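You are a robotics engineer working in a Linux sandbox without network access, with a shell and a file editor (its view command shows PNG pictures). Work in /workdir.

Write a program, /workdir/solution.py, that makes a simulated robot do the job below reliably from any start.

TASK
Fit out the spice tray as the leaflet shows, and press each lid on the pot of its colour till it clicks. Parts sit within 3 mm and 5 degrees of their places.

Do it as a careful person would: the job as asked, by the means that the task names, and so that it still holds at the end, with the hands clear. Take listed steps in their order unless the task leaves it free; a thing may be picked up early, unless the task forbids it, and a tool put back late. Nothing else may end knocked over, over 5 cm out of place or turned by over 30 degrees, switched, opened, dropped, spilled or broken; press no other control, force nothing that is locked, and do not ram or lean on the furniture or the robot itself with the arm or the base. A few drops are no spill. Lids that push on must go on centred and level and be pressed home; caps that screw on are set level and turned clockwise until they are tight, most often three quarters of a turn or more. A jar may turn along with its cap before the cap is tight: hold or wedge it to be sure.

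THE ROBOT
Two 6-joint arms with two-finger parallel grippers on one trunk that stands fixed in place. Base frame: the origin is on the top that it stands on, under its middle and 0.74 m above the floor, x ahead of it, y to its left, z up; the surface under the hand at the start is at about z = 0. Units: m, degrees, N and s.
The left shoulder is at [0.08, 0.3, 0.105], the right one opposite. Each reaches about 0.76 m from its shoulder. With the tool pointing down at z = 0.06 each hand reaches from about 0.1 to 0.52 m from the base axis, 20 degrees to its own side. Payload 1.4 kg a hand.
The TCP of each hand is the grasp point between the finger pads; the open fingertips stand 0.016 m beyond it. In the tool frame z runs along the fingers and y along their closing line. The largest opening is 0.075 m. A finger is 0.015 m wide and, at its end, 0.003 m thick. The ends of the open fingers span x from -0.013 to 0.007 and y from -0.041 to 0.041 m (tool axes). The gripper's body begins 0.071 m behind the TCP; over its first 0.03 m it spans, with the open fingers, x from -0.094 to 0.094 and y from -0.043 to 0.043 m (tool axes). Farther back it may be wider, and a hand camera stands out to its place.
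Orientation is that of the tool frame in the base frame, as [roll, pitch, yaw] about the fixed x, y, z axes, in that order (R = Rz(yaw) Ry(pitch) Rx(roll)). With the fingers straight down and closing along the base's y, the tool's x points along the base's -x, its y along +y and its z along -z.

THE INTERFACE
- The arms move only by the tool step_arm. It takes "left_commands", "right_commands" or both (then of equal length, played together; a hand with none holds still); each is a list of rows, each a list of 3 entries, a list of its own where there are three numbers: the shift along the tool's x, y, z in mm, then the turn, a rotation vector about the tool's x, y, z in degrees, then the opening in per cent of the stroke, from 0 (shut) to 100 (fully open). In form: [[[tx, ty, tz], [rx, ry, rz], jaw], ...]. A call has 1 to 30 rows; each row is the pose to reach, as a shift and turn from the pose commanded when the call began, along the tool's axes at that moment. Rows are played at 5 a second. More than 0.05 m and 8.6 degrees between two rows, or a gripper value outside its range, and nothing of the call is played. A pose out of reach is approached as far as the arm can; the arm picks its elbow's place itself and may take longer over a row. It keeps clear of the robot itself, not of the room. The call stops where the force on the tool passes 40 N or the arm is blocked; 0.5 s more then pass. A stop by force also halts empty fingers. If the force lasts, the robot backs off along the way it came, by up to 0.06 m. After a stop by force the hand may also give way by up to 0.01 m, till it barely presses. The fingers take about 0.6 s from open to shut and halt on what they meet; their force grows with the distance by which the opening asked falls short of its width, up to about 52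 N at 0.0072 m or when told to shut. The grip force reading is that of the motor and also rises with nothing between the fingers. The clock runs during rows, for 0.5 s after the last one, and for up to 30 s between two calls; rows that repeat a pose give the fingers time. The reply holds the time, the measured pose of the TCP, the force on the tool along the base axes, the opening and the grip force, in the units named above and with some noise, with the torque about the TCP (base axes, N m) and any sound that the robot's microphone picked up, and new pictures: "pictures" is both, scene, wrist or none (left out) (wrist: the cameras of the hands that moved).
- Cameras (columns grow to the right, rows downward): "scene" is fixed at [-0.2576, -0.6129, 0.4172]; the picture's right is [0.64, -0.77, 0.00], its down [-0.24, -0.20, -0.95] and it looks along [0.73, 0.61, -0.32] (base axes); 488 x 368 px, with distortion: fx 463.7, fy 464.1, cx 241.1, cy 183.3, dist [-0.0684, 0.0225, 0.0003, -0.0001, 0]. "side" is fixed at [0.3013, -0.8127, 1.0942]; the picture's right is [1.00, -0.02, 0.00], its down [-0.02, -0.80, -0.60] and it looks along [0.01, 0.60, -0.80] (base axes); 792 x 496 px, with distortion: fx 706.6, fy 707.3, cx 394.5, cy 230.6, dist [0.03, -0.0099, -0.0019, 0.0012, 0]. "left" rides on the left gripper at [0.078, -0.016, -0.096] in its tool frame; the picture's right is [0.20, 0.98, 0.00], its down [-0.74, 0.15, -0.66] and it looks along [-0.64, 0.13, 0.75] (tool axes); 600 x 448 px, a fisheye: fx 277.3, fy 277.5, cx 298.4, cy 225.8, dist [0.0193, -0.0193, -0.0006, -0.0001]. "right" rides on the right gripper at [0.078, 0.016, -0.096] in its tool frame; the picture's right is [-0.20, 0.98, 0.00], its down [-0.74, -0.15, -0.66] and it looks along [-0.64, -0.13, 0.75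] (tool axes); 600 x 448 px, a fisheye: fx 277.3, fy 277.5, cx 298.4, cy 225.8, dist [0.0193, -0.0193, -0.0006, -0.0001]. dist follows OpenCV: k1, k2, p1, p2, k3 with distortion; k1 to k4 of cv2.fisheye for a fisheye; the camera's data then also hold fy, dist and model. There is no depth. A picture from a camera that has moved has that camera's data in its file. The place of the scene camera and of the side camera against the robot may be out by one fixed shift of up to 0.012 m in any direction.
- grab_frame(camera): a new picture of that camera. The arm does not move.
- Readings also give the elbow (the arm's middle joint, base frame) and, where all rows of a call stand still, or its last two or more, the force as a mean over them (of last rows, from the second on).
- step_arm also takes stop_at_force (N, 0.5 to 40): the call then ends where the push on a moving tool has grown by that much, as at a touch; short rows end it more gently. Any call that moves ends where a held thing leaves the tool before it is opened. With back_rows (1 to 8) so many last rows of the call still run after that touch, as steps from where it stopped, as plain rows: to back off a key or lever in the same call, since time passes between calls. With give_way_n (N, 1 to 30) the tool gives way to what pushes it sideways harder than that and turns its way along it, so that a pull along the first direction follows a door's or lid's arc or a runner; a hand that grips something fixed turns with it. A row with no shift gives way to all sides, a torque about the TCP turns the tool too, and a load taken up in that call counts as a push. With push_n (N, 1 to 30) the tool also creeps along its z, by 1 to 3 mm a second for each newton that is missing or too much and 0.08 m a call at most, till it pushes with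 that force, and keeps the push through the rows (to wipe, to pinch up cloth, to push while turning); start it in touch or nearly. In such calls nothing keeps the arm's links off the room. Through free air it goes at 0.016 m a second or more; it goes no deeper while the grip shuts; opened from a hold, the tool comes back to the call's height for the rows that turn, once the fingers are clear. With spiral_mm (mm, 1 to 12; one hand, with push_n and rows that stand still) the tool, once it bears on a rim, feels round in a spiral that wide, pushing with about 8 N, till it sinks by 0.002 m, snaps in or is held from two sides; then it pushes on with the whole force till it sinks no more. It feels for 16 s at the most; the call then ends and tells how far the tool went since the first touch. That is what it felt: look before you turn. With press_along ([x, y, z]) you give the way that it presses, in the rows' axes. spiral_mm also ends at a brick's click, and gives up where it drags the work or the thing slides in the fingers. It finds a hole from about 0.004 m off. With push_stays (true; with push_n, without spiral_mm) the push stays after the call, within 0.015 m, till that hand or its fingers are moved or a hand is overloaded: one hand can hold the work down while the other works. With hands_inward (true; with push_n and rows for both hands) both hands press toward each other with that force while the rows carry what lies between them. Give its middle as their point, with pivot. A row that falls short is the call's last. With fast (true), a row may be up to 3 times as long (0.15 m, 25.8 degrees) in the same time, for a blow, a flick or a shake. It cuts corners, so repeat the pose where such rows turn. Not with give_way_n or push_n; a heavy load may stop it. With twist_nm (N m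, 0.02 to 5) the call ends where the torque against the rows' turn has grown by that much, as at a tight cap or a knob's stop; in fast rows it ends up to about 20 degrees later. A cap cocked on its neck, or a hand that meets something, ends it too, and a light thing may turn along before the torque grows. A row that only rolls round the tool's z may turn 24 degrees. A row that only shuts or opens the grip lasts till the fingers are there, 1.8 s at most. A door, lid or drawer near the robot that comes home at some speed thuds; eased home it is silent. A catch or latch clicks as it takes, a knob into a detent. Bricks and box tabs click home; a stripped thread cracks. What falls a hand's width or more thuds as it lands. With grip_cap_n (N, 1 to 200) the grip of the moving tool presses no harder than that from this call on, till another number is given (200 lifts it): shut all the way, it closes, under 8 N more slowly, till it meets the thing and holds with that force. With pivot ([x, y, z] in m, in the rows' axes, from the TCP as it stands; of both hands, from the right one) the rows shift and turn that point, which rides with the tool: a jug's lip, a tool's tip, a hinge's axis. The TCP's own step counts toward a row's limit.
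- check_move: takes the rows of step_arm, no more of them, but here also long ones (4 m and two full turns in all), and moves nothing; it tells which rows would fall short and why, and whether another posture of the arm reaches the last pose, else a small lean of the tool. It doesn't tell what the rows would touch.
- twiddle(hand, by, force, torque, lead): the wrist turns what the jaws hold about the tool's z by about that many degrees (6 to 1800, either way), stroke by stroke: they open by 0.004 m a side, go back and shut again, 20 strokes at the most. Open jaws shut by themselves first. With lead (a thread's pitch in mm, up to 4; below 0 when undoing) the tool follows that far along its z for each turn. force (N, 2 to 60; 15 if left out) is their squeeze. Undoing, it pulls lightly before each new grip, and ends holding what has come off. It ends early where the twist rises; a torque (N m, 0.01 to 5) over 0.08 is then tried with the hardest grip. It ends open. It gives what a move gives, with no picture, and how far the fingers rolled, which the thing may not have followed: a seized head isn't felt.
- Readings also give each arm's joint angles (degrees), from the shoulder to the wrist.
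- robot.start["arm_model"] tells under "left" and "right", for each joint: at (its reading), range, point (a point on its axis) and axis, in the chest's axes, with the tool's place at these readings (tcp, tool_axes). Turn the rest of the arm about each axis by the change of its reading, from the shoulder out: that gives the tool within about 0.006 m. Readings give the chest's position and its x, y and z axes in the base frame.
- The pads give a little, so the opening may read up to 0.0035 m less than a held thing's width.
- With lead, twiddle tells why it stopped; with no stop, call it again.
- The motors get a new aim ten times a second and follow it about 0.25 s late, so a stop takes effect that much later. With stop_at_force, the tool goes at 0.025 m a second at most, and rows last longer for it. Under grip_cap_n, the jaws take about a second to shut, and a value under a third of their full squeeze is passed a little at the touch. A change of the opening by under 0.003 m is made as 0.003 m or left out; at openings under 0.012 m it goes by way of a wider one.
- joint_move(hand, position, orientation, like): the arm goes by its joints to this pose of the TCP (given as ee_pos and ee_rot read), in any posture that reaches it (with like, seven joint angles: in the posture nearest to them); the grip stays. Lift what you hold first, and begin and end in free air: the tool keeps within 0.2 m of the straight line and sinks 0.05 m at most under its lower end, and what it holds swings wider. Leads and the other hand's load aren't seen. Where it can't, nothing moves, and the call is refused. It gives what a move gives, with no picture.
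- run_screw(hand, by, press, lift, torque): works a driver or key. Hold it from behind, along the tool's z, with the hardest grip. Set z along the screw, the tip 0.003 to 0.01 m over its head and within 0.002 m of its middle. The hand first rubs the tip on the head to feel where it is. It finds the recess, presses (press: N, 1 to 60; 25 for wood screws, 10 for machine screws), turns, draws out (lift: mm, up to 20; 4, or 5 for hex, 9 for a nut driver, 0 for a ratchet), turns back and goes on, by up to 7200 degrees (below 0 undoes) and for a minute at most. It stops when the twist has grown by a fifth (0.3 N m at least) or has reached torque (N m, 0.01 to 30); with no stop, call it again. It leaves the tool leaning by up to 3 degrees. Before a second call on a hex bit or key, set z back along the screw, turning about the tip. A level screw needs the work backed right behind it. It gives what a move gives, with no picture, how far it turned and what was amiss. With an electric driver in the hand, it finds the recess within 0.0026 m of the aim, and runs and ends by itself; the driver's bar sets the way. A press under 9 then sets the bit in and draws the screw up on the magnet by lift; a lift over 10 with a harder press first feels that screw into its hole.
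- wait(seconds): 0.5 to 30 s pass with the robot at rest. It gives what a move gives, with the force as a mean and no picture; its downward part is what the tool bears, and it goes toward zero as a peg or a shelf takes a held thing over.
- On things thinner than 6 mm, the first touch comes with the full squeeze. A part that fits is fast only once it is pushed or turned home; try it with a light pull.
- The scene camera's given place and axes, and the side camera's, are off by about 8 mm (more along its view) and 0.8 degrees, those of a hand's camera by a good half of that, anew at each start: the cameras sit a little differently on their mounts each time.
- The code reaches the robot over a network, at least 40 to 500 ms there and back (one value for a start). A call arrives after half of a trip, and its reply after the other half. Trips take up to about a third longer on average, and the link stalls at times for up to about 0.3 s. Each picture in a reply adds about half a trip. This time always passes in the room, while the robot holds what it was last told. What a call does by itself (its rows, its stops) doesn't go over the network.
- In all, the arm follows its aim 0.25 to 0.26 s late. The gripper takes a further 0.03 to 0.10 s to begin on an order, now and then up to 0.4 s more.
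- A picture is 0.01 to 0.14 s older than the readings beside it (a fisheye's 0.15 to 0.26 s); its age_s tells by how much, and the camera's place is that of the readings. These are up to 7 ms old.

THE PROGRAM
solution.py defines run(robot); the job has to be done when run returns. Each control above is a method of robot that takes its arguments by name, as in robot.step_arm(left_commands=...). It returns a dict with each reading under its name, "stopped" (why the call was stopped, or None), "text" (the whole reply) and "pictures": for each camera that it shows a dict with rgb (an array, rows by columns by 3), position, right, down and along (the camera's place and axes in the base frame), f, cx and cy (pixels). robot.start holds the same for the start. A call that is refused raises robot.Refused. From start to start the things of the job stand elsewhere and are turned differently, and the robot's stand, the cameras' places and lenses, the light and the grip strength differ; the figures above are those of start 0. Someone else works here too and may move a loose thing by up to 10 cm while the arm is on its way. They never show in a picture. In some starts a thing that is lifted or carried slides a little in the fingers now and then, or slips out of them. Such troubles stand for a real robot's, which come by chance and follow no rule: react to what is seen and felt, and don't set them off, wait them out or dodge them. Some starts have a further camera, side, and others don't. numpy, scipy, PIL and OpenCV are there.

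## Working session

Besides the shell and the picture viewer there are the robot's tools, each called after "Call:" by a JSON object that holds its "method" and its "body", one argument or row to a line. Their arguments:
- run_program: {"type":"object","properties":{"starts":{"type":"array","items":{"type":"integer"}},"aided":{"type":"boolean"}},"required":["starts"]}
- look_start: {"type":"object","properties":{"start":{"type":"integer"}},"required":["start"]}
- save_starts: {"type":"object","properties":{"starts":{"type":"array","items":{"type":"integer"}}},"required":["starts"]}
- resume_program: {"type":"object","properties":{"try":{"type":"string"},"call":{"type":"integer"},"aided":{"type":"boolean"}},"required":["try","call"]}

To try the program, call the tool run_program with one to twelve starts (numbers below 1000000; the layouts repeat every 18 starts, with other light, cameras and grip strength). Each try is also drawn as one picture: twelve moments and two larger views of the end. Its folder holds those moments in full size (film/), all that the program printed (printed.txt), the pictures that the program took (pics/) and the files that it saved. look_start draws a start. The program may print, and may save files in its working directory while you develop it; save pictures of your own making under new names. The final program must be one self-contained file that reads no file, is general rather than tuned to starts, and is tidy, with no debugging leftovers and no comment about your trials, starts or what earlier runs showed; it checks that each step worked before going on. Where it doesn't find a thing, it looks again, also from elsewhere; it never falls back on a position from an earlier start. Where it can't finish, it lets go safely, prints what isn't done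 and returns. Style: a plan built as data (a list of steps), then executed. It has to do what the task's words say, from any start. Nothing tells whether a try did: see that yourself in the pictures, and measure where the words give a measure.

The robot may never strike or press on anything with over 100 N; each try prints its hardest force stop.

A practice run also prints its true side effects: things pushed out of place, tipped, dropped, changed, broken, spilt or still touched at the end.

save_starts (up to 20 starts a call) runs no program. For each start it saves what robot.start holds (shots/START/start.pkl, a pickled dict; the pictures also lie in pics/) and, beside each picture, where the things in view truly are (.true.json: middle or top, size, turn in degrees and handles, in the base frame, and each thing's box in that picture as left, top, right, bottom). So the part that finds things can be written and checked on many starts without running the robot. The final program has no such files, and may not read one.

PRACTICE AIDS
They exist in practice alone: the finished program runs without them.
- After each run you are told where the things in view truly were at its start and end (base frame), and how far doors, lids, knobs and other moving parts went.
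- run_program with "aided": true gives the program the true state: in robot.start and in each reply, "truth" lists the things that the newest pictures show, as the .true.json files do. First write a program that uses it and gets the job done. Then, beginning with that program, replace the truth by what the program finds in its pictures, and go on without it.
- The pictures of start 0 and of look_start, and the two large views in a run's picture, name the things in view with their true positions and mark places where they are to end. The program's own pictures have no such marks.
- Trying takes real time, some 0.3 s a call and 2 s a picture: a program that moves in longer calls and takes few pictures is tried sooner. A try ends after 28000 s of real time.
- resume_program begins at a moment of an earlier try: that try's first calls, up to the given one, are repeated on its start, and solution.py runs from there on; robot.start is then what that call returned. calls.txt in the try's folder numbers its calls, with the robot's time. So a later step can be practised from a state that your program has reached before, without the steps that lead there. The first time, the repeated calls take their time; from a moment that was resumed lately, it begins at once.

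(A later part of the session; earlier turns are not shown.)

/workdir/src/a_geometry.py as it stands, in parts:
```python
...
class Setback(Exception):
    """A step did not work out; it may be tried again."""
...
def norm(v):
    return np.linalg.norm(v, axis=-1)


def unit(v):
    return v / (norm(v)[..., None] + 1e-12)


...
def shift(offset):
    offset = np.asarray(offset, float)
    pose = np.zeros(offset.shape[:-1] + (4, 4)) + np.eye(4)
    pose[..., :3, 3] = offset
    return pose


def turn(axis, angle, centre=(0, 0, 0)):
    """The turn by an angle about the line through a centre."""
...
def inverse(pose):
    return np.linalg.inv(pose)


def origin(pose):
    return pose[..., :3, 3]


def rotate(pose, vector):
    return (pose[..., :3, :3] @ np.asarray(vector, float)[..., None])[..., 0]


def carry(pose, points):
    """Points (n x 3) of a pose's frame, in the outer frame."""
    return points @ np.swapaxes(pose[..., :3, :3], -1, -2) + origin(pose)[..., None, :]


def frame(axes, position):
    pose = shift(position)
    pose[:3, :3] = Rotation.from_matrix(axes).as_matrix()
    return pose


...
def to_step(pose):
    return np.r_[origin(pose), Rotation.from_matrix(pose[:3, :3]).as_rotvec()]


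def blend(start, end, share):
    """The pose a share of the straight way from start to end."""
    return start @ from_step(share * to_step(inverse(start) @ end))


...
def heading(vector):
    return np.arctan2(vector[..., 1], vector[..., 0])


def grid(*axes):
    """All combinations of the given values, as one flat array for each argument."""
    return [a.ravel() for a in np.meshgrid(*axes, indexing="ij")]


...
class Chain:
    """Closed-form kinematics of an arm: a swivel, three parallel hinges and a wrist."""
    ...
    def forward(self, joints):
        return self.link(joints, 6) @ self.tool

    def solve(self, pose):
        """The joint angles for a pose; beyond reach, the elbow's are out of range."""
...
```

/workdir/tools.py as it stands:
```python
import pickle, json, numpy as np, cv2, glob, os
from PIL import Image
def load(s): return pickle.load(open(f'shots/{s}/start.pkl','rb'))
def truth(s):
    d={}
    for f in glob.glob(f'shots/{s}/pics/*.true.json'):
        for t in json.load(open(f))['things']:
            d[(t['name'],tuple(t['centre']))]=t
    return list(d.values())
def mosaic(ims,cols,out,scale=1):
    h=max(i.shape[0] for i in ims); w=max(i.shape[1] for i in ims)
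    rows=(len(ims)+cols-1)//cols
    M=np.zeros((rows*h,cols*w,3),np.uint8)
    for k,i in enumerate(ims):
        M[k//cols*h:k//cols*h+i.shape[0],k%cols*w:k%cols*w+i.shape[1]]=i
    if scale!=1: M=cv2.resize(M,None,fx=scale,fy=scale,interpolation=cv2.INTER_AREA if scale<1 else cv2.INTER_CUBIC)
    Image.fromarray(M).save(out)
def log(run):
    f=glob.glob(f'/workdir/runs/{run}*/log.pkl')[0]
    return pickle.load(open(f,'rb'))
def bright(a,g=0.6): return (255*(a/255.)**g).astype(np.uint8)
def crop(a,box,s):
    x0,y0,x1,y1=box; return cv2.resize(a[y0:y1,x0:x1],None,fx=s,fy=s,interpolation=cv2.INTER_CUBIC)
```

View /workdir/pics/m.png

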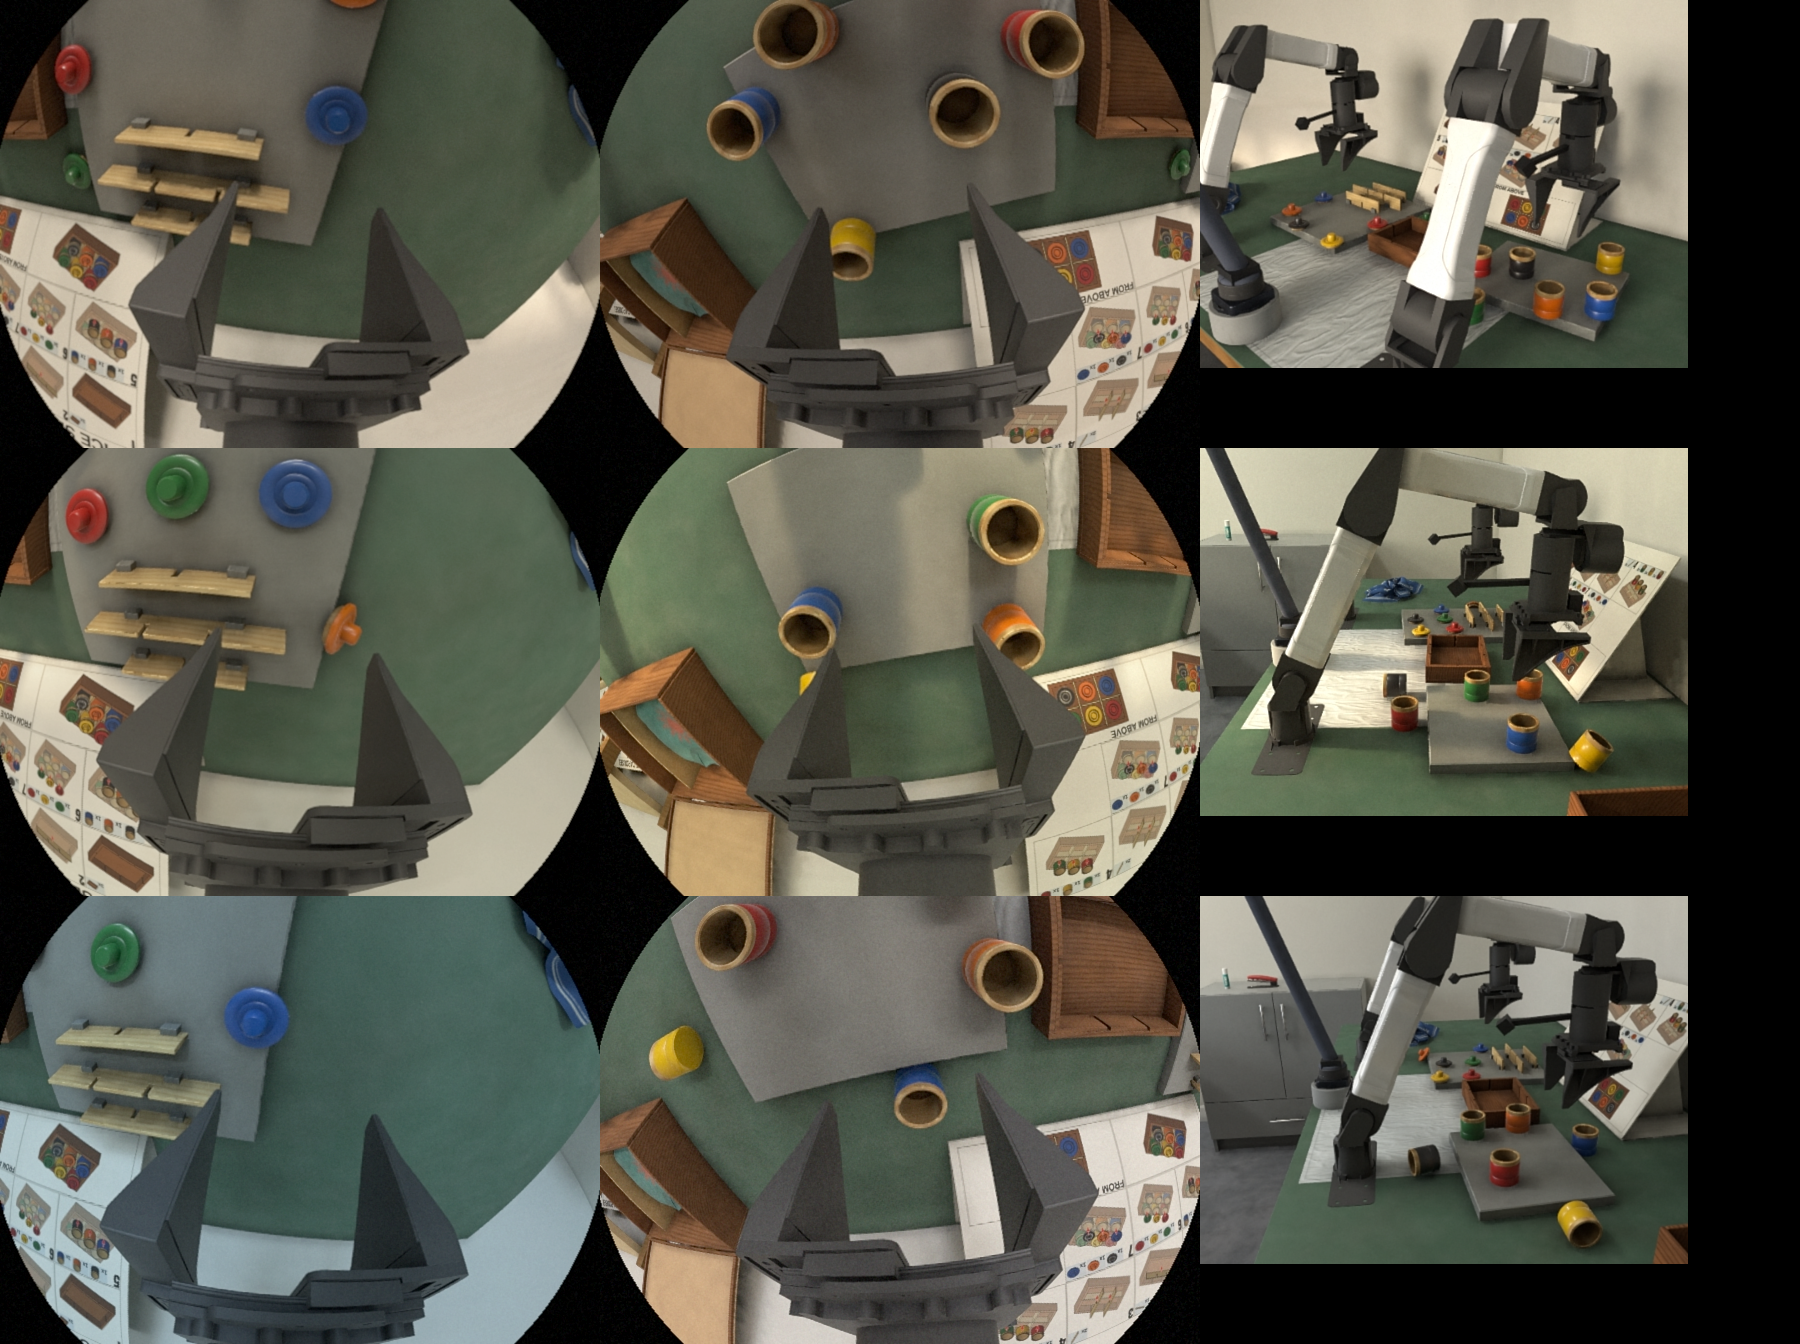

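```bash
cd /workdir; cat > src/b_shapes.py <<'EOF'
# ---------------------------------------------------------------- solids
# Solids are given in mm.  Each tells where rays hit it, where its edges and faces lie
# and how far points are from it.

def spaced(low, high, step):
    """The middles of equal pieces of a range, each about a step long."""
    count = max(1, round((high - low) / step))
    return low + (np.arange(count) + 0.5) * (high - low) / count


class Block:
    def __init__(self, material, *ranges):
        self.material = material
        self.low, self.high = np.sort(ranges).T * MM

    def hit(self, eye, rays):
        """The depth at which each ray enters, and through which kind of face."""
        ends = np.array([self.low - eye, self.high - eye])[:, None] / (rays + 1e-12)
        near, far = ends.min(0), ends.max(0)
        depth = near.max(-1)
        return np.where((depth > 0) & (depth < far.min(-1)), depth, FAR), near.argmax(-1)

    def edges(self, eye, step):
        """Points on the edges, with the edges' directions."""
        for axis in range(3):
            values = list(zip(self.low, self.high))
            values[axis] = spaced(*values[axis], step)
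            points = np.stack(grid(*values), -1)
            yield points, np.eye(3)[axis] + 0 * points

    def faces(self, step):
        """Points on the faces, with normals as long as the areas that they stand for."""
        size = self.high - self.low
        for axis in range(3):
            for level, sign in ((self.low[axis], -1), (self.high[axis], 1)):
                values = [spaced(low, high, step) for low, high in zip(self.low, self.high)]
                values[axis] = [level]
                points = np.stack(grid(*values), -1)
                area = size.prod() / size[axis] / len(points)
                yield points, sign * area * np.eye(3)[axis] + 0 * points

    def distance(self, points):
        beyond = np.maximum(self.low - points, points - self.high)
        return norm(np.maximum(beyond, 0)) + np.minimum(beyond.max(-1), 0)


class Tube:
    def __init__(self, material, radii, heights):
        self.material = material
        self.inner, self.outer = np.array(radii) * MM
        self.bottom, self.top = np.array(heights) * MM

    def hit(self, eye, rays):
        def crossings(radius):
            square = dot(rays[:, :2], rays[:, :2]) + 1e-12
            middle = -rays[:, :2] @ eye[:2] / square
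            gap = middle ** 2 - (eye[:2] @ eye[:2] - radius ** 2) / square
            half = np.sqrt(abs(gap)) * np.sign(gap)
            return middle - half, middle + half

        caps = (np.array([[self.bottom], [self.top]]) - eye[2]) / (rays[:, 2] + 1e-12)
        wall_in, wall_out = crossings(self.outer)
        bore_in, bore_out = crossings(self.inner)
        depth = np.maximum(caps.min(0), wall_in)
        in_bore = (bore_in < depth) & (depth < bore_out)
        face = np.where(in_bore, 1, np.where(wall_in < depth, 2, 0))
        depth = np.where(in_bore, bore_out, depth)
        return np.where((depth > 0) & (depth < np.minimum(caps.max(0), wall_out)), depth, FAR), face

    @staticmethod
    def circle(radius, step):
        angles = spaced(0, 2 * np.pi, min(step / radius, 0.8))
        return np.stack([np.cos(angles), np.sin(angles), 0 * angles], -1)

    def edges(self, eye, step):
        for radius in filter(None, (self.inner, self.outer)):
            spokes = self.circle(radius, step)
            for height in (self.bottom, self.top):
                yield radius * spokes + height * Z, np.cross(Z, spokes)
        if norm(eye[:2]) > self.outer:
            aside = np.arccos(self.outer / norm(eye[:2]))
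            angles, heights = grid(heading(eye) + np.array([-aside, aside]),
                                   spaced(self.bottom, self.top, step))
            points = np.stack([self.outer * np.cos(angles), self.outer * np.sin(angles), heights], -1)
            yield points, Z + 0 * points

    def faces(self, step):
        spokes = self.circle(self.outer, step)
        heights = spaced(self.bottom, self.top, step)
        area = 2 * np.pi * self.outer * (self.top - self.bottom) / len(spokes) / len(heights)
        for height in heights:
            yield self.outer * spokes + height * Z, area * spokes
        radii = spaced(self.inner, self.outer, step)
        for radius in radii:
            spokes = self.circle(radius, step)
            area = 2 * np.pi * radius * (self.outer - self.inner) / len(spokes) / len(radii)
            for height, sign in ((self.bottom, -1), (self.top, 1)):
                yield radius * spokes + height * Z, sign * area * Z + 0 * spokes

    def distance(self, points):
        beyond = np.stack([norm(points[..., :2]) - self.outer,
                           np.maximum(self.bottom - points[..., 2], points[..., 2] - self.top)], -1)
        return norm(np.maximum(beyond, 0)) + np.minimum(beyond.max(-1), 0)


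class Thing:
    """A rigid thing.  Its frame lies in the middle of its underside, with z up.

    The solids show it as it is; the hull is a plainer form without hollows.
    """

    def __init__(self, kind, colour, solids, hull, step):
        self.kind, self.colour, self.solids, self.hull = kind, colour, solids, hull
        self.name = f"{colour} {kind}" if colour in COLOURS else kind
        self.step = step * MM
        self.pose = None
        self.skin = []
        for solid in hull:
            points, normals = map(np.concatenate, zip(*solid.faces(2.5 * self.step)))
            bare = self.distance(points + 0.2 * MM * unit(normals)) > 0
            self.skin.append((solid.material, points[bare], normals[bare]))
        self.corners = np.concatenate([points for solid in hull
                                       for points, _ in solid.edges(Z, 2.5 * self.step)])
        self.middle = (self.corners.min(0) + self.corners.max(0)) / 2
        self.radius = norm(self.corners - self.middle).max()

    @property
    def centre(self):
        return origin(self.pose @ shift(self.middle))

    def distance(self, points):
        return np.min([solid.distance(points) for solid in self.hull], 0)

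    def lowest(self, poses):
        return carry(poses, self.corners)[..., 2].min(-1)

    def rested(self, poses, level):
        """The poses, raised or lowered till the thing rests on a level."""
        return shift(Z * (level - self.lowest(poses))[..., None]) @ poses

    def cast(self, eye, rays):
        """For rays in the thing's frame: the depth, the material and the kind of face met."""
        depths, faces = map(np.array, zip(*(solid.hit(eye, rays) for solid in self.solids)))
        first, each = depths.argmin(0), np.arange(len(rays))
        materials = np.array([MATERIALS.index(solid.material) for solid in self.solids])
        met = depths[first, each] < FAR
        return depths[first, each], np.where(met, materials[first], 0), faces[first, each] * met


# ---------------------------------------------------------------- the parts

FAR = 9.0
COLOURS = ("green", "yellow", "red", "black", "orange", "blue")
MATERIALS = ("unknown", "wood", "hollow", "tray", "paper", "hand") + COLOURS
BOARD_TOP = 18 * MM
TRAY_FLOOR = 8 * MM
TRAY_TOP = 36 * MM
CELL_PITCH = 56 * MM
POT_HEIGHT = 42 * MM
PLUG_DEPTH = 5 * MM


def make_tray():
    solids = [Block("tray", (-86, 86), (-58, 58), (0, 8))]
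    for s in (-1, 1):
        solids += [Block("tray", (-91, 91), (s * 58, s * 63), (0, 36)),
                   Block("tray", (s * 86, s * 91), (-58, 58), (0, 36))]
        solids += [Block("tray", span, (s * 54, s * 58), (8, 36))
                   for span in ((-86, -30.4), (-25.6, 25.6), (30.4, 86))]
        solids += [Block("tray", (s * 82, s * 86), span, (8, 36))
                   for span in ((-54, -2.4), (2.4, 54))]
    return Thing("tray", "tray", solids, [Block("tray", (-91, 91), (-63, 63), (0, 36))], 5)


def make_divider(kind):
    if kind == "long divider":
        half, whole, notched = 85.5, (0, 14), (14, 28)
        spans = ((-half, -30.4), (-25.6, 25.6), (30.4, half))
    else:
        half, whole, notched = 57.5, (14, 28), (0, 14)
        spans = ((-half, -2.4), (2.4, half))
    solids = [Block("wood", (-half, half), (-2, 2), whole)]
    solids += [Block("wood", span, (-2, 2), notched) for span in spans]
    return Thing(kind, "wood", solids, [Block("wood", (-half, half), (-2, 2), (0, 28))], 2.5)


def make_pot(colour):
    body, rim = Tube(colour, (0, 22), (0, 35)), Tube("wood", (18, 22), (35, 42))
    solids = [Tube(colour, (18.1, 22), (0, 35)), Tube(colour, (0, 18.1), (0, 1)), rim,
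              Tube("hollow", (17.95, 18.1), (1, 41.95)), Tube("hollow", (0, 18), (1, 4))]
    return Thing("pot", colour, solids, [body, rim, Tube("hollow", (0, 18), (35, 42))], 2.5)


def make_lid(colour):
    solids = [Tube("wood", (0, 17.5), (0, 5)), Tube(colour, (0, 22), (5, 8.5)),
              Tube(colour, (0, 7), (8.5, 23))]
    return Thing("lid", colour, solids, solids, 2)


def make_leaflet():
    sheet = [Block("paper", (0, 6), (-190, 190), (0, 300))]
    return Thing("leaflet", "paper", sheet, sheet, 12)


EOF
cat > src/c_vision.py <<'EOF'
# ---------------------------------------------------------------- pictures

class View:
    """A picture of a hand's camera, with the state of the arm when it was taken."""

    def __init__(self, arm, picture):
        self.arm, self.joints, self.width = arm, arm.joints, arm.width
        self.focal = np.array([picture["f"], picture["fy"]])
        self.centre = np.array([picture["cx"], picture["cy"]])
        self.lens = np.r_[picture["dist"][::-1], 1]
        self.image = cv2.GaussianBlur(picture["rgb"].astype(np.float32), (0, 0), 0.6)
        self.image *= arm.balance
        self.likeness = classify(self.image)

    @property
    def tool(self):
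        return self.arm.chain.forward(self.joints + self.arm.offsets)

    @property
    def pose(self):
        return self.tool @ self.arm.mount

    def project(self, points):
        """The pixels of points that are given in the camera's frame."""
        aside = np.hypot(points[..., 0], points[..., 1]) + 1e-12
        angle = np.arctan2(aside, points[..., 2])
        bent = angle * np.polyval(self.lens, np.minimum(angle, 1.3) ** 2)
        return points[..., :2] * (bent / aside)[..., None] * self.focal + self.centre

    def rays(self, pixels):
        """The directions of pixels in the camera's frame."""
        offset = (pixels - self.centre) / self.focal
        angle = bent = norm(offset)[..., None]
        for _ in range(5):
            angle = bent / np.polyval(self.lens, np.minimum(angle, 1.3) ** 2)
        return np.concatenate([unit(offset) * np.sin(angle), np.cos(angle)], -1)

    def cover(self, mask, points, grow=0):
        """Clear the patch of a mask that points in the camera's frame span."""
        outline = cv2.convexHull(self.project(points).round().astype(np.int32))
        cv2.fillConvexPoly(mask, outline, 0)
        cv2.polylines(mask, [outline], True, 0, 1 + 2 * grow)

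    def open_to(self, held=False):
        """1 where the hand does not hide the room (or a thing that it holds), else 0."""
        mask = np.zeros(self.image.shape[:2], np.float32)
        cv2.circle(mask, tuple(self.centre.round().astype(int)), IMAGE_RADIUS, 1, -1)
        mask[[0, -1]] = mask[:, [0, -1]] = 0
        for part in hand_screens(self.arm.side, self.width, held):
            self.cover(mask, carry(inverse(self.arm.mount), part), 2)
        return mask


IMAGE_RADIUS = 282


def sample(image, pixels):
    """An image's values at pixels; 0 outside it."""
    flat = pixels.reshape(-1, pixels.shape[-2], 2).astype(np.float32)
    values = cv2.remap(image, flat[..., 0], flat[..., 1], cv2.INTER_LINEAR)
    return values.reshape(pixels.shape[:-1] + image.shape[2:])


def classify(image):
    return {}


EOF
cat > src/e_arm.py <<'EOF'
# ---------------------------------------------------------------- the hand

STROKE = 75 * MM

# The outline of each finger of the left hand as its camera sees it, in mm: from the outer
# root over the tip to the inner root, with y counted outward from the pad.
FINGER_OUTLINES = np.array([
    [(7.35, 24.07, -60.41), (7.6, 23.94, -55.18), (7.66, 7.04, -14.6), (5.21, 2.93, 16.05),
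     (4.83, 0.05, 16.0), (-10.44, -0.22, 10.68), (-55.9, 2.58, -42.1)],
    [(4.32, 24.41, -66.62), (8.08, 20.67, -50.45), (8.15, 5.38, -14.4), (5.17, 2.95, 16.02),
     (4.71, 0.08, 15.94), (-7.07, -0.3, 14.74), (-48.18, 1.82, -32.06)]]) * MM


def at_fingers(points, width):
    """Points of one finger, or of each, put on both fingers of an opened hand."""
    return (points + Y * width / 2) * np.array([[[1, -1, 1]], [[1, 1, 1]]])


def along(corners, count=6):
    """Points on the lines from each corner to the next."""
    return np.concatenate(np.linspace(corners[:-1], corners[1:], count))


def hand_screens(side, width, held):
    """Groups of points in the tool's frame that span what the hand hides from its camera."""
    front = np.array([(7, 0, -60), (8, 25, -60), (8, 24, -54), (8, 7, -15), (7, 0, -15)]) * MM
    tip = np.array([(8, 0, -15), (8, 7, -15), (5, 3, 16), (5, 0, 16), (8, 0, -15)]) * MM
    flare = np.array([(5, 0, 16), (-7, 0, 16), (-56, 0, -40), (-90, 0, -50), (-90, 38, -50),
                      (7, 0, -60), (7, 0, -15)]) * MM
    body = np.array([(8, -52, -58), (8, 52, -58), (8, 52, -130), (8, -52, -130), (8, -52, -58),
                     (-95, -62, -55), (-95, 62, -55)]) * MM
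    parts = (front, tip) if held else (front, tip, flare)
    return [along(body)] + [points for part in parts for points in at_fingers(along(part), width)]


# ---------------------------------------------------------------- the arms

class Arm:
    """One arm.  Its poses are true ones: readings corrected by the offsets of its joints."""

    def __init__(self, robot, side):
        self.robot, self.side, self.reply = robot, side, robot.start
        self.chain = Chain(robot.start, side)
        self.outward = np.sign(self.chain.base[1])
        self.offsets = np.zeros(6)
        self.opening = STROKE
        self.load, self.grip = None, None
        picture = robot.start["pictures"][side]
        axes = np.array([picture[name] for name in ("right", "down", "along")]).T
        self.mount = inverse(self.read_pose) @ frame(axes, picture["position"])
        grey = np.median(picture["rgb"][425:445, 270:330].reshape(-1, 3), 0)
        self.balance = grey.mean() / grey

    def read(self, name):
        return np.array(self.reply[f"{self.side}_{name}"])

    @property
    def read_pose(self):
        axes = Rotation.from_euler("xyz", self.read("ee_rot"), degrees=True).as_matrix()
        return frame(axes, self.read("ee_pos"))

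    @property
    def joints(self):
        return self.chain.solve(self.read_pose)

    @property
    def pose(self):
        return self.chain.forward(self.joints + self.offsets)

    @property
    def width(self):
        return float(self.read("gripper_width"))

    def margin(self, poses):
        """How far the joints are from their ends at these poses; below 0 out of reach."""
        return self.chain.margin(self.chain.solve(poses) - self.offsets)

    def stance(self, bearing, radius, height, lean, roll=0):
        """A pose round the arm's base, pointing down and outward; angles in degrees."""
        return (shift(self.chain.base) @ turn(Z, self.outward * bearing * DEG)
                @ shift([radius, 0, height]) @ turn(Y, -lean * DEG) @ turn(Z, roll * DEG)
                @ FINGERS_DOWN)

    def play(self, poses, opening=None, **options):
        """Make one call that leads the tool through the poses."""
        if opening is not None:
            self.opening = opening
        aims = self.chain.forward(self.chain.solve(np.array(poses)) - self.offsets)
        jaw = float(np.clip(100 * self.opening / STROKE, 0, 100))
        steps = [to_step(pose) for pose in inverse(self.read_pose) @ aims]
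        options[f"{self.side}_commands"] = [
            [(step[:3] / MM).tolist(), (step[3:] / DEG).tolist(), jaw] for step in steps]
        self.reply = self.robot.step_arm(**options)

    def follow(self, route, opening=None, look=False):
        """Follow a close-set row of poses through free air."""
        steps = np.array([to_step(step) for step in inverse(route[:-1]) @ route[1:]])
        rows = np.r_[0, np.cumsum(np.maximum(norm(steps[:, :3]) / ROW_SHIFT,
                                             norm(steps[:, 3:]) / ROW_TURN))]
        marks = np.linspace(0, rows[-1], int(rows[-1]) + 2)[1:]
        poses = [blend(route[int(i)], route[min(int(i) + 1, len(steps))], i % 1)
                 for i in np.interp(marks, rows, np.arange(len(route)))]
        while len(poses) > 22:
            self.play(poses[:20], opening)
            self.expect_free_way()
            poses = poses[20:]
        options = {"pictures": "wrist"} if look else {}
        self.play(poses + poses[-1:] * (2 if look else 1), opening, **options)
        self.expect_free_way()
        return View(self, self.reply["pictures"][self.side]) if look else None

    def expect_free_way(self):
        if self.reply["stopped"]:
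            raise Setback(f"the {self.side} arm was stopped: {self.reply['stopped']}")

    def go(self, pose, opening=None, look=False):
        """Move straight to a pose; with look, return the view from there."""
        return self.follow(np.array([self.pose, pose]), opening, look)

    def travel(self, pose, opening=None, look=False):
        joints = np.linspace(self.joints + self.offsets, self.chain.solve(pose), 30)
        return self.follow(self.chain.forward(joints), opening, look)


ROW_SHIFT = 35 * MM
ROW_TURN = 7.5 * DEG


EOF
cat > dev/devtail.py <<'EOF'


# ======== development only ========
import pickle as _pickle, time as _time, os as _os
class _Proxy:
    def __init__(s, robot):
        s._r = robot; s.start = robot.start; s.Refused = robot.Refused; s.n = 0
        s.f = open('log.pk', 'wb'); _pickle.dump(('start', {}, robot.start), s.f)
        s.last = robot.start
    def __getattr__(s, name):
        def call(**kw):
            r = getattr(s._r, name)(**kw); s.n += 1; s.last = r
            _pickle.dump((name, kw, r), s.f); s.f.flush()
            if r.get('truth'): TRUTH.update({(t['name'] if t['name'] != 'short divider' else t['name'] + str(i)): t for i, t in enumerate(r['truth'])})
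            return r
        return call
TRUTH = {}
EOF
cat > build.py <<'EOF'
import sys,glob
def source(): return ''.join(open(f).read() for f in sorted(glob.glob('/workdir/src/*.py'))).rstrip()+'\n'
if __name__=='__main__':
    s=source(); open('/workdir/dev/sol.py','w').write(s)
    if len(sys.argv)>1:
        s+=open('/workdir/dev/devtail.py').read()+open(sys.argv[1]).read()
    open('/workdir/solution.py','w').write(s); print(s.count('\n'),'lines')
EOF
cat > dev/x_survey.py <<'EOF'
def run(robot):
    robot=_Proxy(robot)
    T=[t for t in robot.start['truth'] if t['name']=='spice tray'][0]; c=np.array(T['centre'])
    arms=[Arm(robot,s) for s in ('left','right')]
    for a in arms: a.travel(a.stance(25,.22,.2,20),0)
    for a in arms:
        for st in ((30,.28,.2,15),(0,.29,.2,15),(-5,.17,.17,8),(-45,.29,.2,15)):
            a.travel(a.stance(*st),0,True)
        b=heading(c-a.chain.base)*a.outward/DEG
        for db,lean,roll,d in ((0,15,0,.30),(-12,22,-55,.26),(12,22,55,.26),(0,35,0,.22)):
            for l in range(lean,60,3):
                P=a.stance(b,.3,.2,l,roll); cam=P@a.mount
                ray=rotate(cam,unit(np.array([0,-.33,1])))
                P=shift(c-ray*d-origin(cam))@P
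                if a.margin(P)>4*DEG: break
            print(a.side,l,origin(P).round(3))
            a.travel(P,0,True)
        a.travel(a.stance(25,.22,.2,20),0)
EOF
python build.py dev/x_survey.py; head -40 runs/004*/printed.txt | cut -c1-150
```

```text
600 lines
l jm [ 1.8 -0.6  0.1] [-0.39  0.1  -0.37] dq [-0.1   0.47 -0.56  0.18 -0.47 -0.38] p [381.8 249.4 120.1] [1.5, 0.3, 0.5] None []
r jm [ 1.3 -1.6 -0.6] [-0.49  0.1  -0.09] dq [ 0.02  0.43 -0.21 -0.1   0.52  0.04] p [ 301.3 -351.6  129.4] [1.7, 0.5, -0.2] None []
l  [-0.6 -0.2  2.4] [ 0.1   0.28 -0.1 ] dq [ 0.06  0.23 -0.8   0.91 -0.07 -0.02] p [339.4  19.8  82.4] [-1.0, 0.0, 0.1] None []
l step0+1 [-0.2 -0.8  1.9] [ 0.1   0.28 -0.1 ] dq [ 0.02  0.31 -0.92  0.86 -0.06  0.04] p [340.5  19.2  81.9] [-1.9, 0.1, 0.2] None []
l step0+1 [-0.5 -0.4  1.9] [ 0.1   0.28 -0.  ] dq [-0.01  0.19 -0.74  0.8  -0.05  0.01] p [340.9  19.6  81.9] [-0.3, 0.6, -0.2] None []
l step0+1 [-0.3  0.5  2. ] [0.1  0.28 0.1 ] dq [-0.04  0.07 -0.56  0.75 -0.14  0.08] p [341.8  20.5  82. ] [-0.8, 0.6, -0.6] None []
l step0+1 [-1.2  0.4  2. ] [0.1  0.28 0.1 ] dq [ 0.03 -0.05 -0.38  0.69 -0.03  0.14] p [341.6  20.4  82. ] [-1.2, 1.0, 0.1] None []
l step0+1 [-1.8  0.4  2. ] [0.1  0.28 0.1 ] dq [ 0.09 -0.17 -0.2   0.64 -0.02  0.21] p [341.7  20.4  82. ] [-0.3, 0.5, 0.4] None []
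l step0+1 [-1.3 -0.5  1.5] [ 0.07  0.19 -0.  ] dq [ 0.16  0.01 -0.42  0.58 -0.01  0.18] p [342.9  19.5  81.5] [-1.3, 1.1, -0.3] None []
l step0+1 [-1.3  0.9  1.7] [0.07 0.19 0.1 ] dq [ 0.03 -0.11 -0.24  0.52  0.    0.14] p [343.6  20.9  81.7] [-0.8, 0.6, -1.0] None []
l step0+1 [-1.9  0.8  1.7] [0.07 0.19 0.1 ] dq [ 0.1  -0.24 -0.05  0.46  0.01  0.21] p [343.7  20.8  81.7] [-1.1, 0.6, -0.6] None []
l step0+1 [-2.6  0.8  1.7] [0.07 0.19 0.1 ] dq [ 0.16 -0.36  0.13  0.41  0.02  0.28] p [343.7  20.8  81.7] [-0.9, 1.1, -1.1] None []
l step0-1 [-1.6  0.6  1.6] [0.03 0.09 0.1 ] dq [ 0.1  -0.24 -0.05  0.36  0.01  0.21] p [344.   20.6  81.6] [0.2, 0.1, -0.1] None []
l step0-1 [-0.9  0.6  1.6] [0.03 0.09 0.1 ] dq [ 0.03 -0.11 -0.24  0.42  0.    0.14] p [344.   20.6  81.6] [-0.9, 1.1, -0.4] None []
l step0-1 [-0.4  0.   1.5] [0.07 0.19 0.1 ] dq [-0.04  0.11 -0.42  0.48 -0.01  0.08] p [343.8  20.   81.5] [-0.6, 0.1, 0.0] None []
l step0-1 [ 0.2 -0.1  1.6] [0.07 0.19 0.1 ] dq [-0.01  0.23 -0.6   0.54 -0.02  0.01] p [343.7  19.9  81.6] [-0.1, -0.8, 0.6] None []
l step0-1 [ 0.9 -0.1  1.5] [0.07 0.19 0.1 ] dq [-0.07  0.35 -0.78  0.59 -0.03 -0.06] p [343.7  19.9  81.5] [-0.6, -0.1, -0.8] None []
l step0-1 [0.5 0.3 0.4] [0.2  0.25 0.02] dq [-0.04  0.37 -0.66  0.65 -0.04 -0.02] p [342.6  20.3  80.4] [1.6, -1.6, 0.2] None []
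l step0-1 [1.2 0.4 0.1] [0.23 0.34 0.02] dq [-0.11  0.49 -0.84  0.7  -0.05 -0.19] p [342.6  20.4  80.1] [1.1, 0.1, 0.6] None []
l step0-1 [ 1.4  1.6 -0.6] [0.1  0.28 0.1 ] dq [-0.38  0.31 -0.32  0.26 -0.16 -0.26] p [342.1  21.6  79.4] [1.6, -2.9, 1.4] None []
l step0-1 [ 1.3  0.9 -1.2] [0.23 0.34 0.02] dq [-0.24  0.43 -0.4   0.31 -0.17 -0.22] p [341.3  20.9  78.8] [1.4, 0.0, -0.3] None []
l step1+1 [ 1.5 -0.1 -1.2] [ 0.1   0.28 -0.  ] dq [-0.17  0.55 -0.58  0.28 -0.16 -0.16] p [341.5  20.6  78.8] [0.1, 0.4, 0.2] None []
l step1+1 [ 2.1  0.2 -1.1] [0.1  0.28 0.1 ] dq [-0.3   0.56 -0.66  0.34 -0.15 -0.19] p [342.1  21.6  78.9] [-0.4, -0.5, -0.9] None []
l step1+1 [ 1.1  0.2 -1.8] [0.1  0.28 0.1 ] dq [-0.13  0.48 -0.33  0.1  -0.14 -0.12] p [341.1  22.3  78.2] [-0.6, -0.8, -1.4] None []
l step1+1 [ 0.5 -0.4 -0.7] [ 0.07  0.19 -0.  ] dq [-0.06  0.3  -0.31  0.17 -0.13 -0.05] p [340.5  22.4  79.3] [-0.4, -0.5, -0.3] None []
l step1+1 [ 0.5  0.1 -1.6] [0.1  0.28 0.1 ] dq [-0.09  0.42 -0.18  0.13 -0.12  0.03] p [340.5  23.6  78.4] [1.4, -1.2, 0.6] None []
l step1+1 [ 0.4 -0.7 -1.7] [0.19 0.25 0.12] dq [-0.02  0.53 -0.36  0.19 -0.1   0.1 ] p [340.4  23.5  78.3] [0.3, -0.3, 0.2] None []
l step1+1 [ 0.  -0.2 -1.3] [0.19 0.25 0.12] dq [-0.05  0.45 -0.33  0.15 -0.09  0.07] p [340.   24.7  78.7] [0.2, -0.4, 0.3] None []
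l step1+1 [-0.6  0.1 -2. ] [0.2  0.25 0.02] dq [ 0.02  0.27  0.1   0.01 -0.08  0.04] p [339.4  25.7  78. ] [0.4, -1.9, 0.3] None []
l step1+1 [-0.3 -0.1 -2.4] [0.2  0.25 0.02] dq [-0.    0.38  0.03 -0.03 -0.07  0.01] p [339.7  26.2  77.6] [0.3, -0.6, -0.1] None []
l step1-1 [-0.3  0.6 -2.4] [0.2  0.25 0.02] dq [-0.08  0.27  0.2  -0.09 -0.08 -0.06] p [339.7  26.2  77.6] [1.6, 0.1, -1.0] None []
l step1-1 [-0.5  1.  -2.4] [0.2  0.25 0.02] dq [-0.05  0.15  0.27 -0.15 -0.09 -0.03] p [339.5  25.9  77.6] [-0.7, 0.4, -0.1] None []
l step1-1 [-0.3  0.5 -1.1] [ 0.03  0.09 -0.1 ] dq [-0.02  0.03  0.14 -0.11 -0.1  -0.1 ] p [339.7  24.7  78.9] [-0.8, -0.1, -0.2] None []
l step1-1 [-0.5  0.9 -1.1] [ 0.03  0.09 -0.1 ] dq [-0.09 -0.08  0.32 -0.17 -0.12 -0.17] p [339.5  24.4  78.9] [-0.5, -0.3, 0.6] None []
l step1-1 [ 0.6  0.4 -0.3] [-0.13 -0.06 -0.12] dq [-0.06 -0.1   0.19 -0.23 -0.13 -0.15] p [340.6  23.2  79.7] [-0.4, 0.5, 0.9] None []
l step1-1 [ 0.6  1.1 -0.3] [-0.13 -0.06 -0.12] dq [-0.13 -0.22  0.37 -0.3  -0.14 -0.32] p [340.6  23.2  79.7] [-0.5, 0.6, -1.0] None []
l step1-1 [0.1 0.9 0.7] [-0.25 -0.12 -0.14] dq [-0.1  -0.34  0.34 -0.26 -0.15 -0.19] p [340.1  22.3  80.7] [-0.2, 1.1, 0.5] None []
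l step1-1 [0.1 1.5 0.7] [-0.25 -0.12 -0.14] dq [-0.17 -0.45  0.52 -0.32 -0.16 -0.26] p [340.1  22.2  80.7] [-0.6, 0.8, -0.1] None []
l step1-1 [0.9 1.4 0.5] [-0.25 -0.12 -0.14] dq [-0.24 -0.27  0.4  -0.29 -0.17 -0.32] p [340.9  21.4  80.5] [-1.3, 1.3, 0.5] None []
l step2+1 [-0.3  0.9  0.3] [-0.13 -0.06 -0.12] dq [-0.14 -0.36  0.54 -0.34 -0.17 -0.22] p [339.7  20.9  81. ] [-0.3, 1.4, -0.6] None []
```

Call:
{"method": "run_program", "body": {
  "starts": [0],
  "aided": true
}}

```text
start 0: the program ran to its end; ended at 48 s after 20 calls; force stops 0; side effects: none; picture: runs/006_start0/film.png
truly, at the start (base frame, m): spice tray middle [0.348, -0.04, 0.018], turned -90.0 degrees; long divider middle [0.446, 0.205, 0.032], turned -90.0 degrees; short divider middle [0.403, 0.205, 0.032], turned -90.0 degrees; short divider middle [0.489, 0.205, 0.032], turned -90.0 degrees; red spice pot middle [0.332, -0.187, 0.039], turned 176.0 degrees; yellow spice pot middle [0.489, -0.358, 0.039], turned 177.0 degrees; green spice pot middle [0.235, -0.241, 0.021], turned 114.0 degrees; blue spice pot middle [0.347, -0.399, 0.039], turned 8.0 degrees; orange spice pot middle [0.3, -0.338, 0.039], turned 162.0 degrees; black spice pot middle [0.373, -0.248, 0.039], turned -83.0 degrees; red pot lid middle [0.348, 0.091, 0.03], turned 81.0 degrees; yellow pot lid middle [0.231, 0.095, 0.03], turned 169.0 degrees; green pot lid middle [0.465, 0.056, 0.012], turned -142.0 degrees; blue pot lid middle [0.369, 0.311, 0.03], turned -132.0 degrees; orange pot lid middle [0.27, 0.297, 0.03], turned -104.0 degrees; black pot lid middle [0.236, 0.217, 0.03], turned 63.0 degrees
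truly, at the end (base frame, m): spice tray middle [0.348, -0.04, 0.018], turned -90.0 degrees; long divider middle [0.446, 0.205, 0.032], turned -90.0 degrees; short divider middle [0.403, 0.205, 0.032], turned -90.0 degrees; short divider middle [0.489, 0.205, 0.032], turned -90.0 degrees; red spice pot middle [0.332, -0.187, 0.039], turned 176.0 degrees; yellow spice pot middle [0.489, -0.358, 0.039], turned 177.0 degrees; green spice pot middle [0.235, -0.241, 0.021], turned 114.0 degrees; blue spice pot middle [0.347, -0.399, 0.039], turned 8.0 degrees; orange spice pot middle [0.3, -0.338, 0.039], turned 162.0 degrees; black spice pot middle [0.373, -0.248, 0.039], turned -83.0 degrees; red pot lid middle [0.348, 0.091, 0.03], turned 81.0 degrees; yellow pot lid middle [0.231, 0.095, 0.03], turned 169.0 degrees; green pot lid middle [0.465, 0.056, 0.012], turned -142.0 degrees; blue pot lid middle [0.369, 0.311, 0.03], turned -132.0 degrees; orange pot lid middle [0.27, 0.297, 0.03], turned -104.0 degrees; black pot lid middle [0.236, 0.217, 0.03], turned 63.0 degrees
left 15 [0.29  0.017 0.182]
left 22 [0.315 0.021 0.144]
left 22 [ 0.294 -0.006  0.147]
left 35 [0.305 0.009 0.101]
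right 15 [ 0.282 -0.089  0.182]
right 22 [ 0.289 -0.066  0.147]
right 22 [ 0.307 -0.097  0.144]
right 35 [ 0.298 -0.083  0.101]
```

```bash
cd /workdir; cat >> tools.py <<'EOF'
def plog(run):
    f=open(glob.glob(f'/workdir/runs/{run}*/log.pk')[0],'rb'); L=[]
    while True:
        try: L.append(pickle.load(f))
        except Exception: return L
EOF
python -c "
from tools import *
L=plog('006')
ims=[p['rgb'] for n,k,r in L[1:] for p in r.get('pictures',{}).values()]
mosaic([bright(i,.8) for i in ims],4,'pics/m.png',.7)
"
```

```text
(no output)
```

View /workdir/pics/m.png

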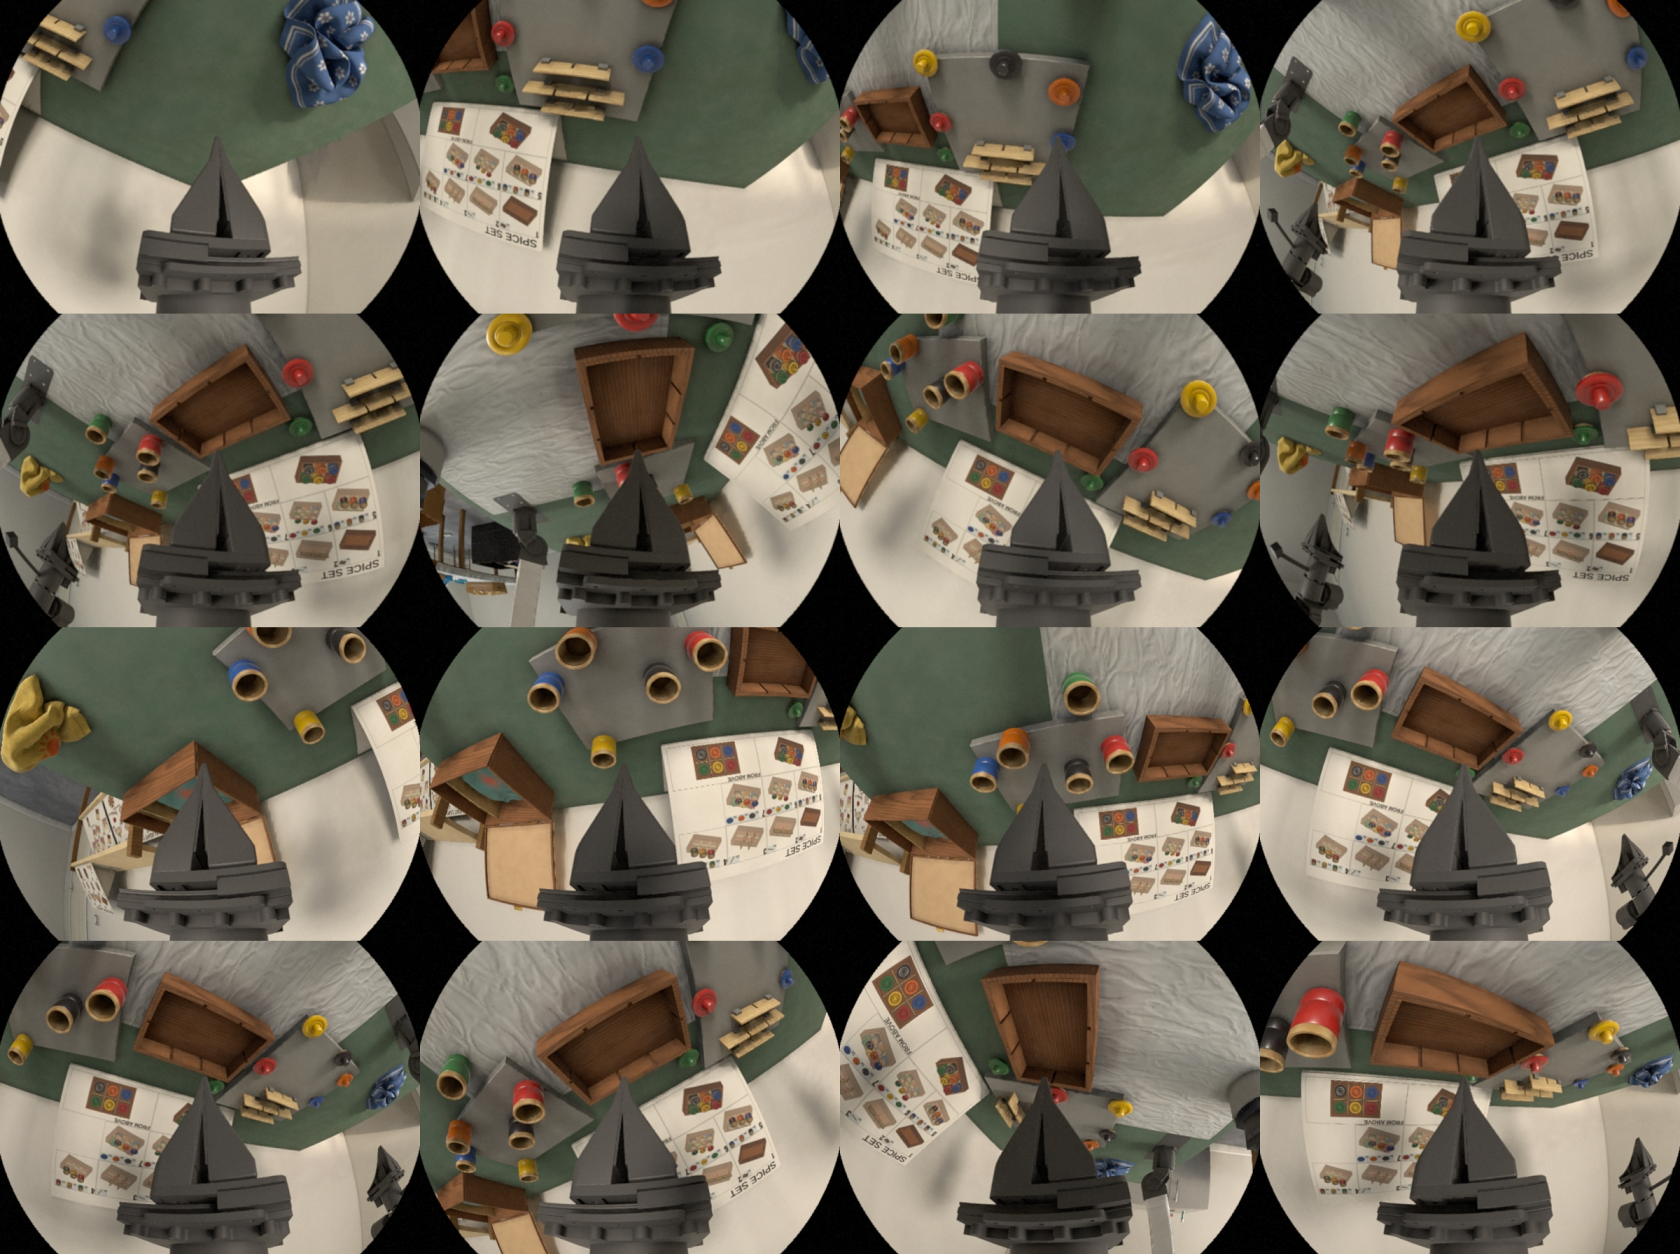

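```bash
cd /workdir; python - <<'EOF'
import re
s=open('src/e_arm.py').read()
s=s.replace('''@ shift([radius, 0, height]) @ turn(Y, -lean * DEG) @ turn(Z, roll * DEG)
                @ FINGERS_DOWN)''','''@ shift([radius, 0, height]) @ turn(Y, -lean * DEG)
                @ turn(Z, self.outward * roll * DEG) @ FINGERS_DOWN)''')
open('src/e_arm.py','w').write(s)
s=open('dev/x_survey.py').read()
s=s.replace("((30,.28,.2,15),(0,.29,.2,15),(-5,.17,.17,8),(-45,.29,.2,15))","((25,.22,.17,10,-95),(-5,.17,.17,8),(0,.29,.2,15),(-45,.25,.19,12))").replace("            print(a.side,l,origin(P).round(3))\n","").replace("((0,15,0,.30),(-12,22,-55,.26),(12,22,55,.26),(0,35,0,.22))","((-12,15,-60,.26),(0,35,0,.22),(12,15,60,.26))")
open('dev/x_survey.py','w').write(s)
EOF
python build.py dev/x_survey.py
```

```text
599 lines
```

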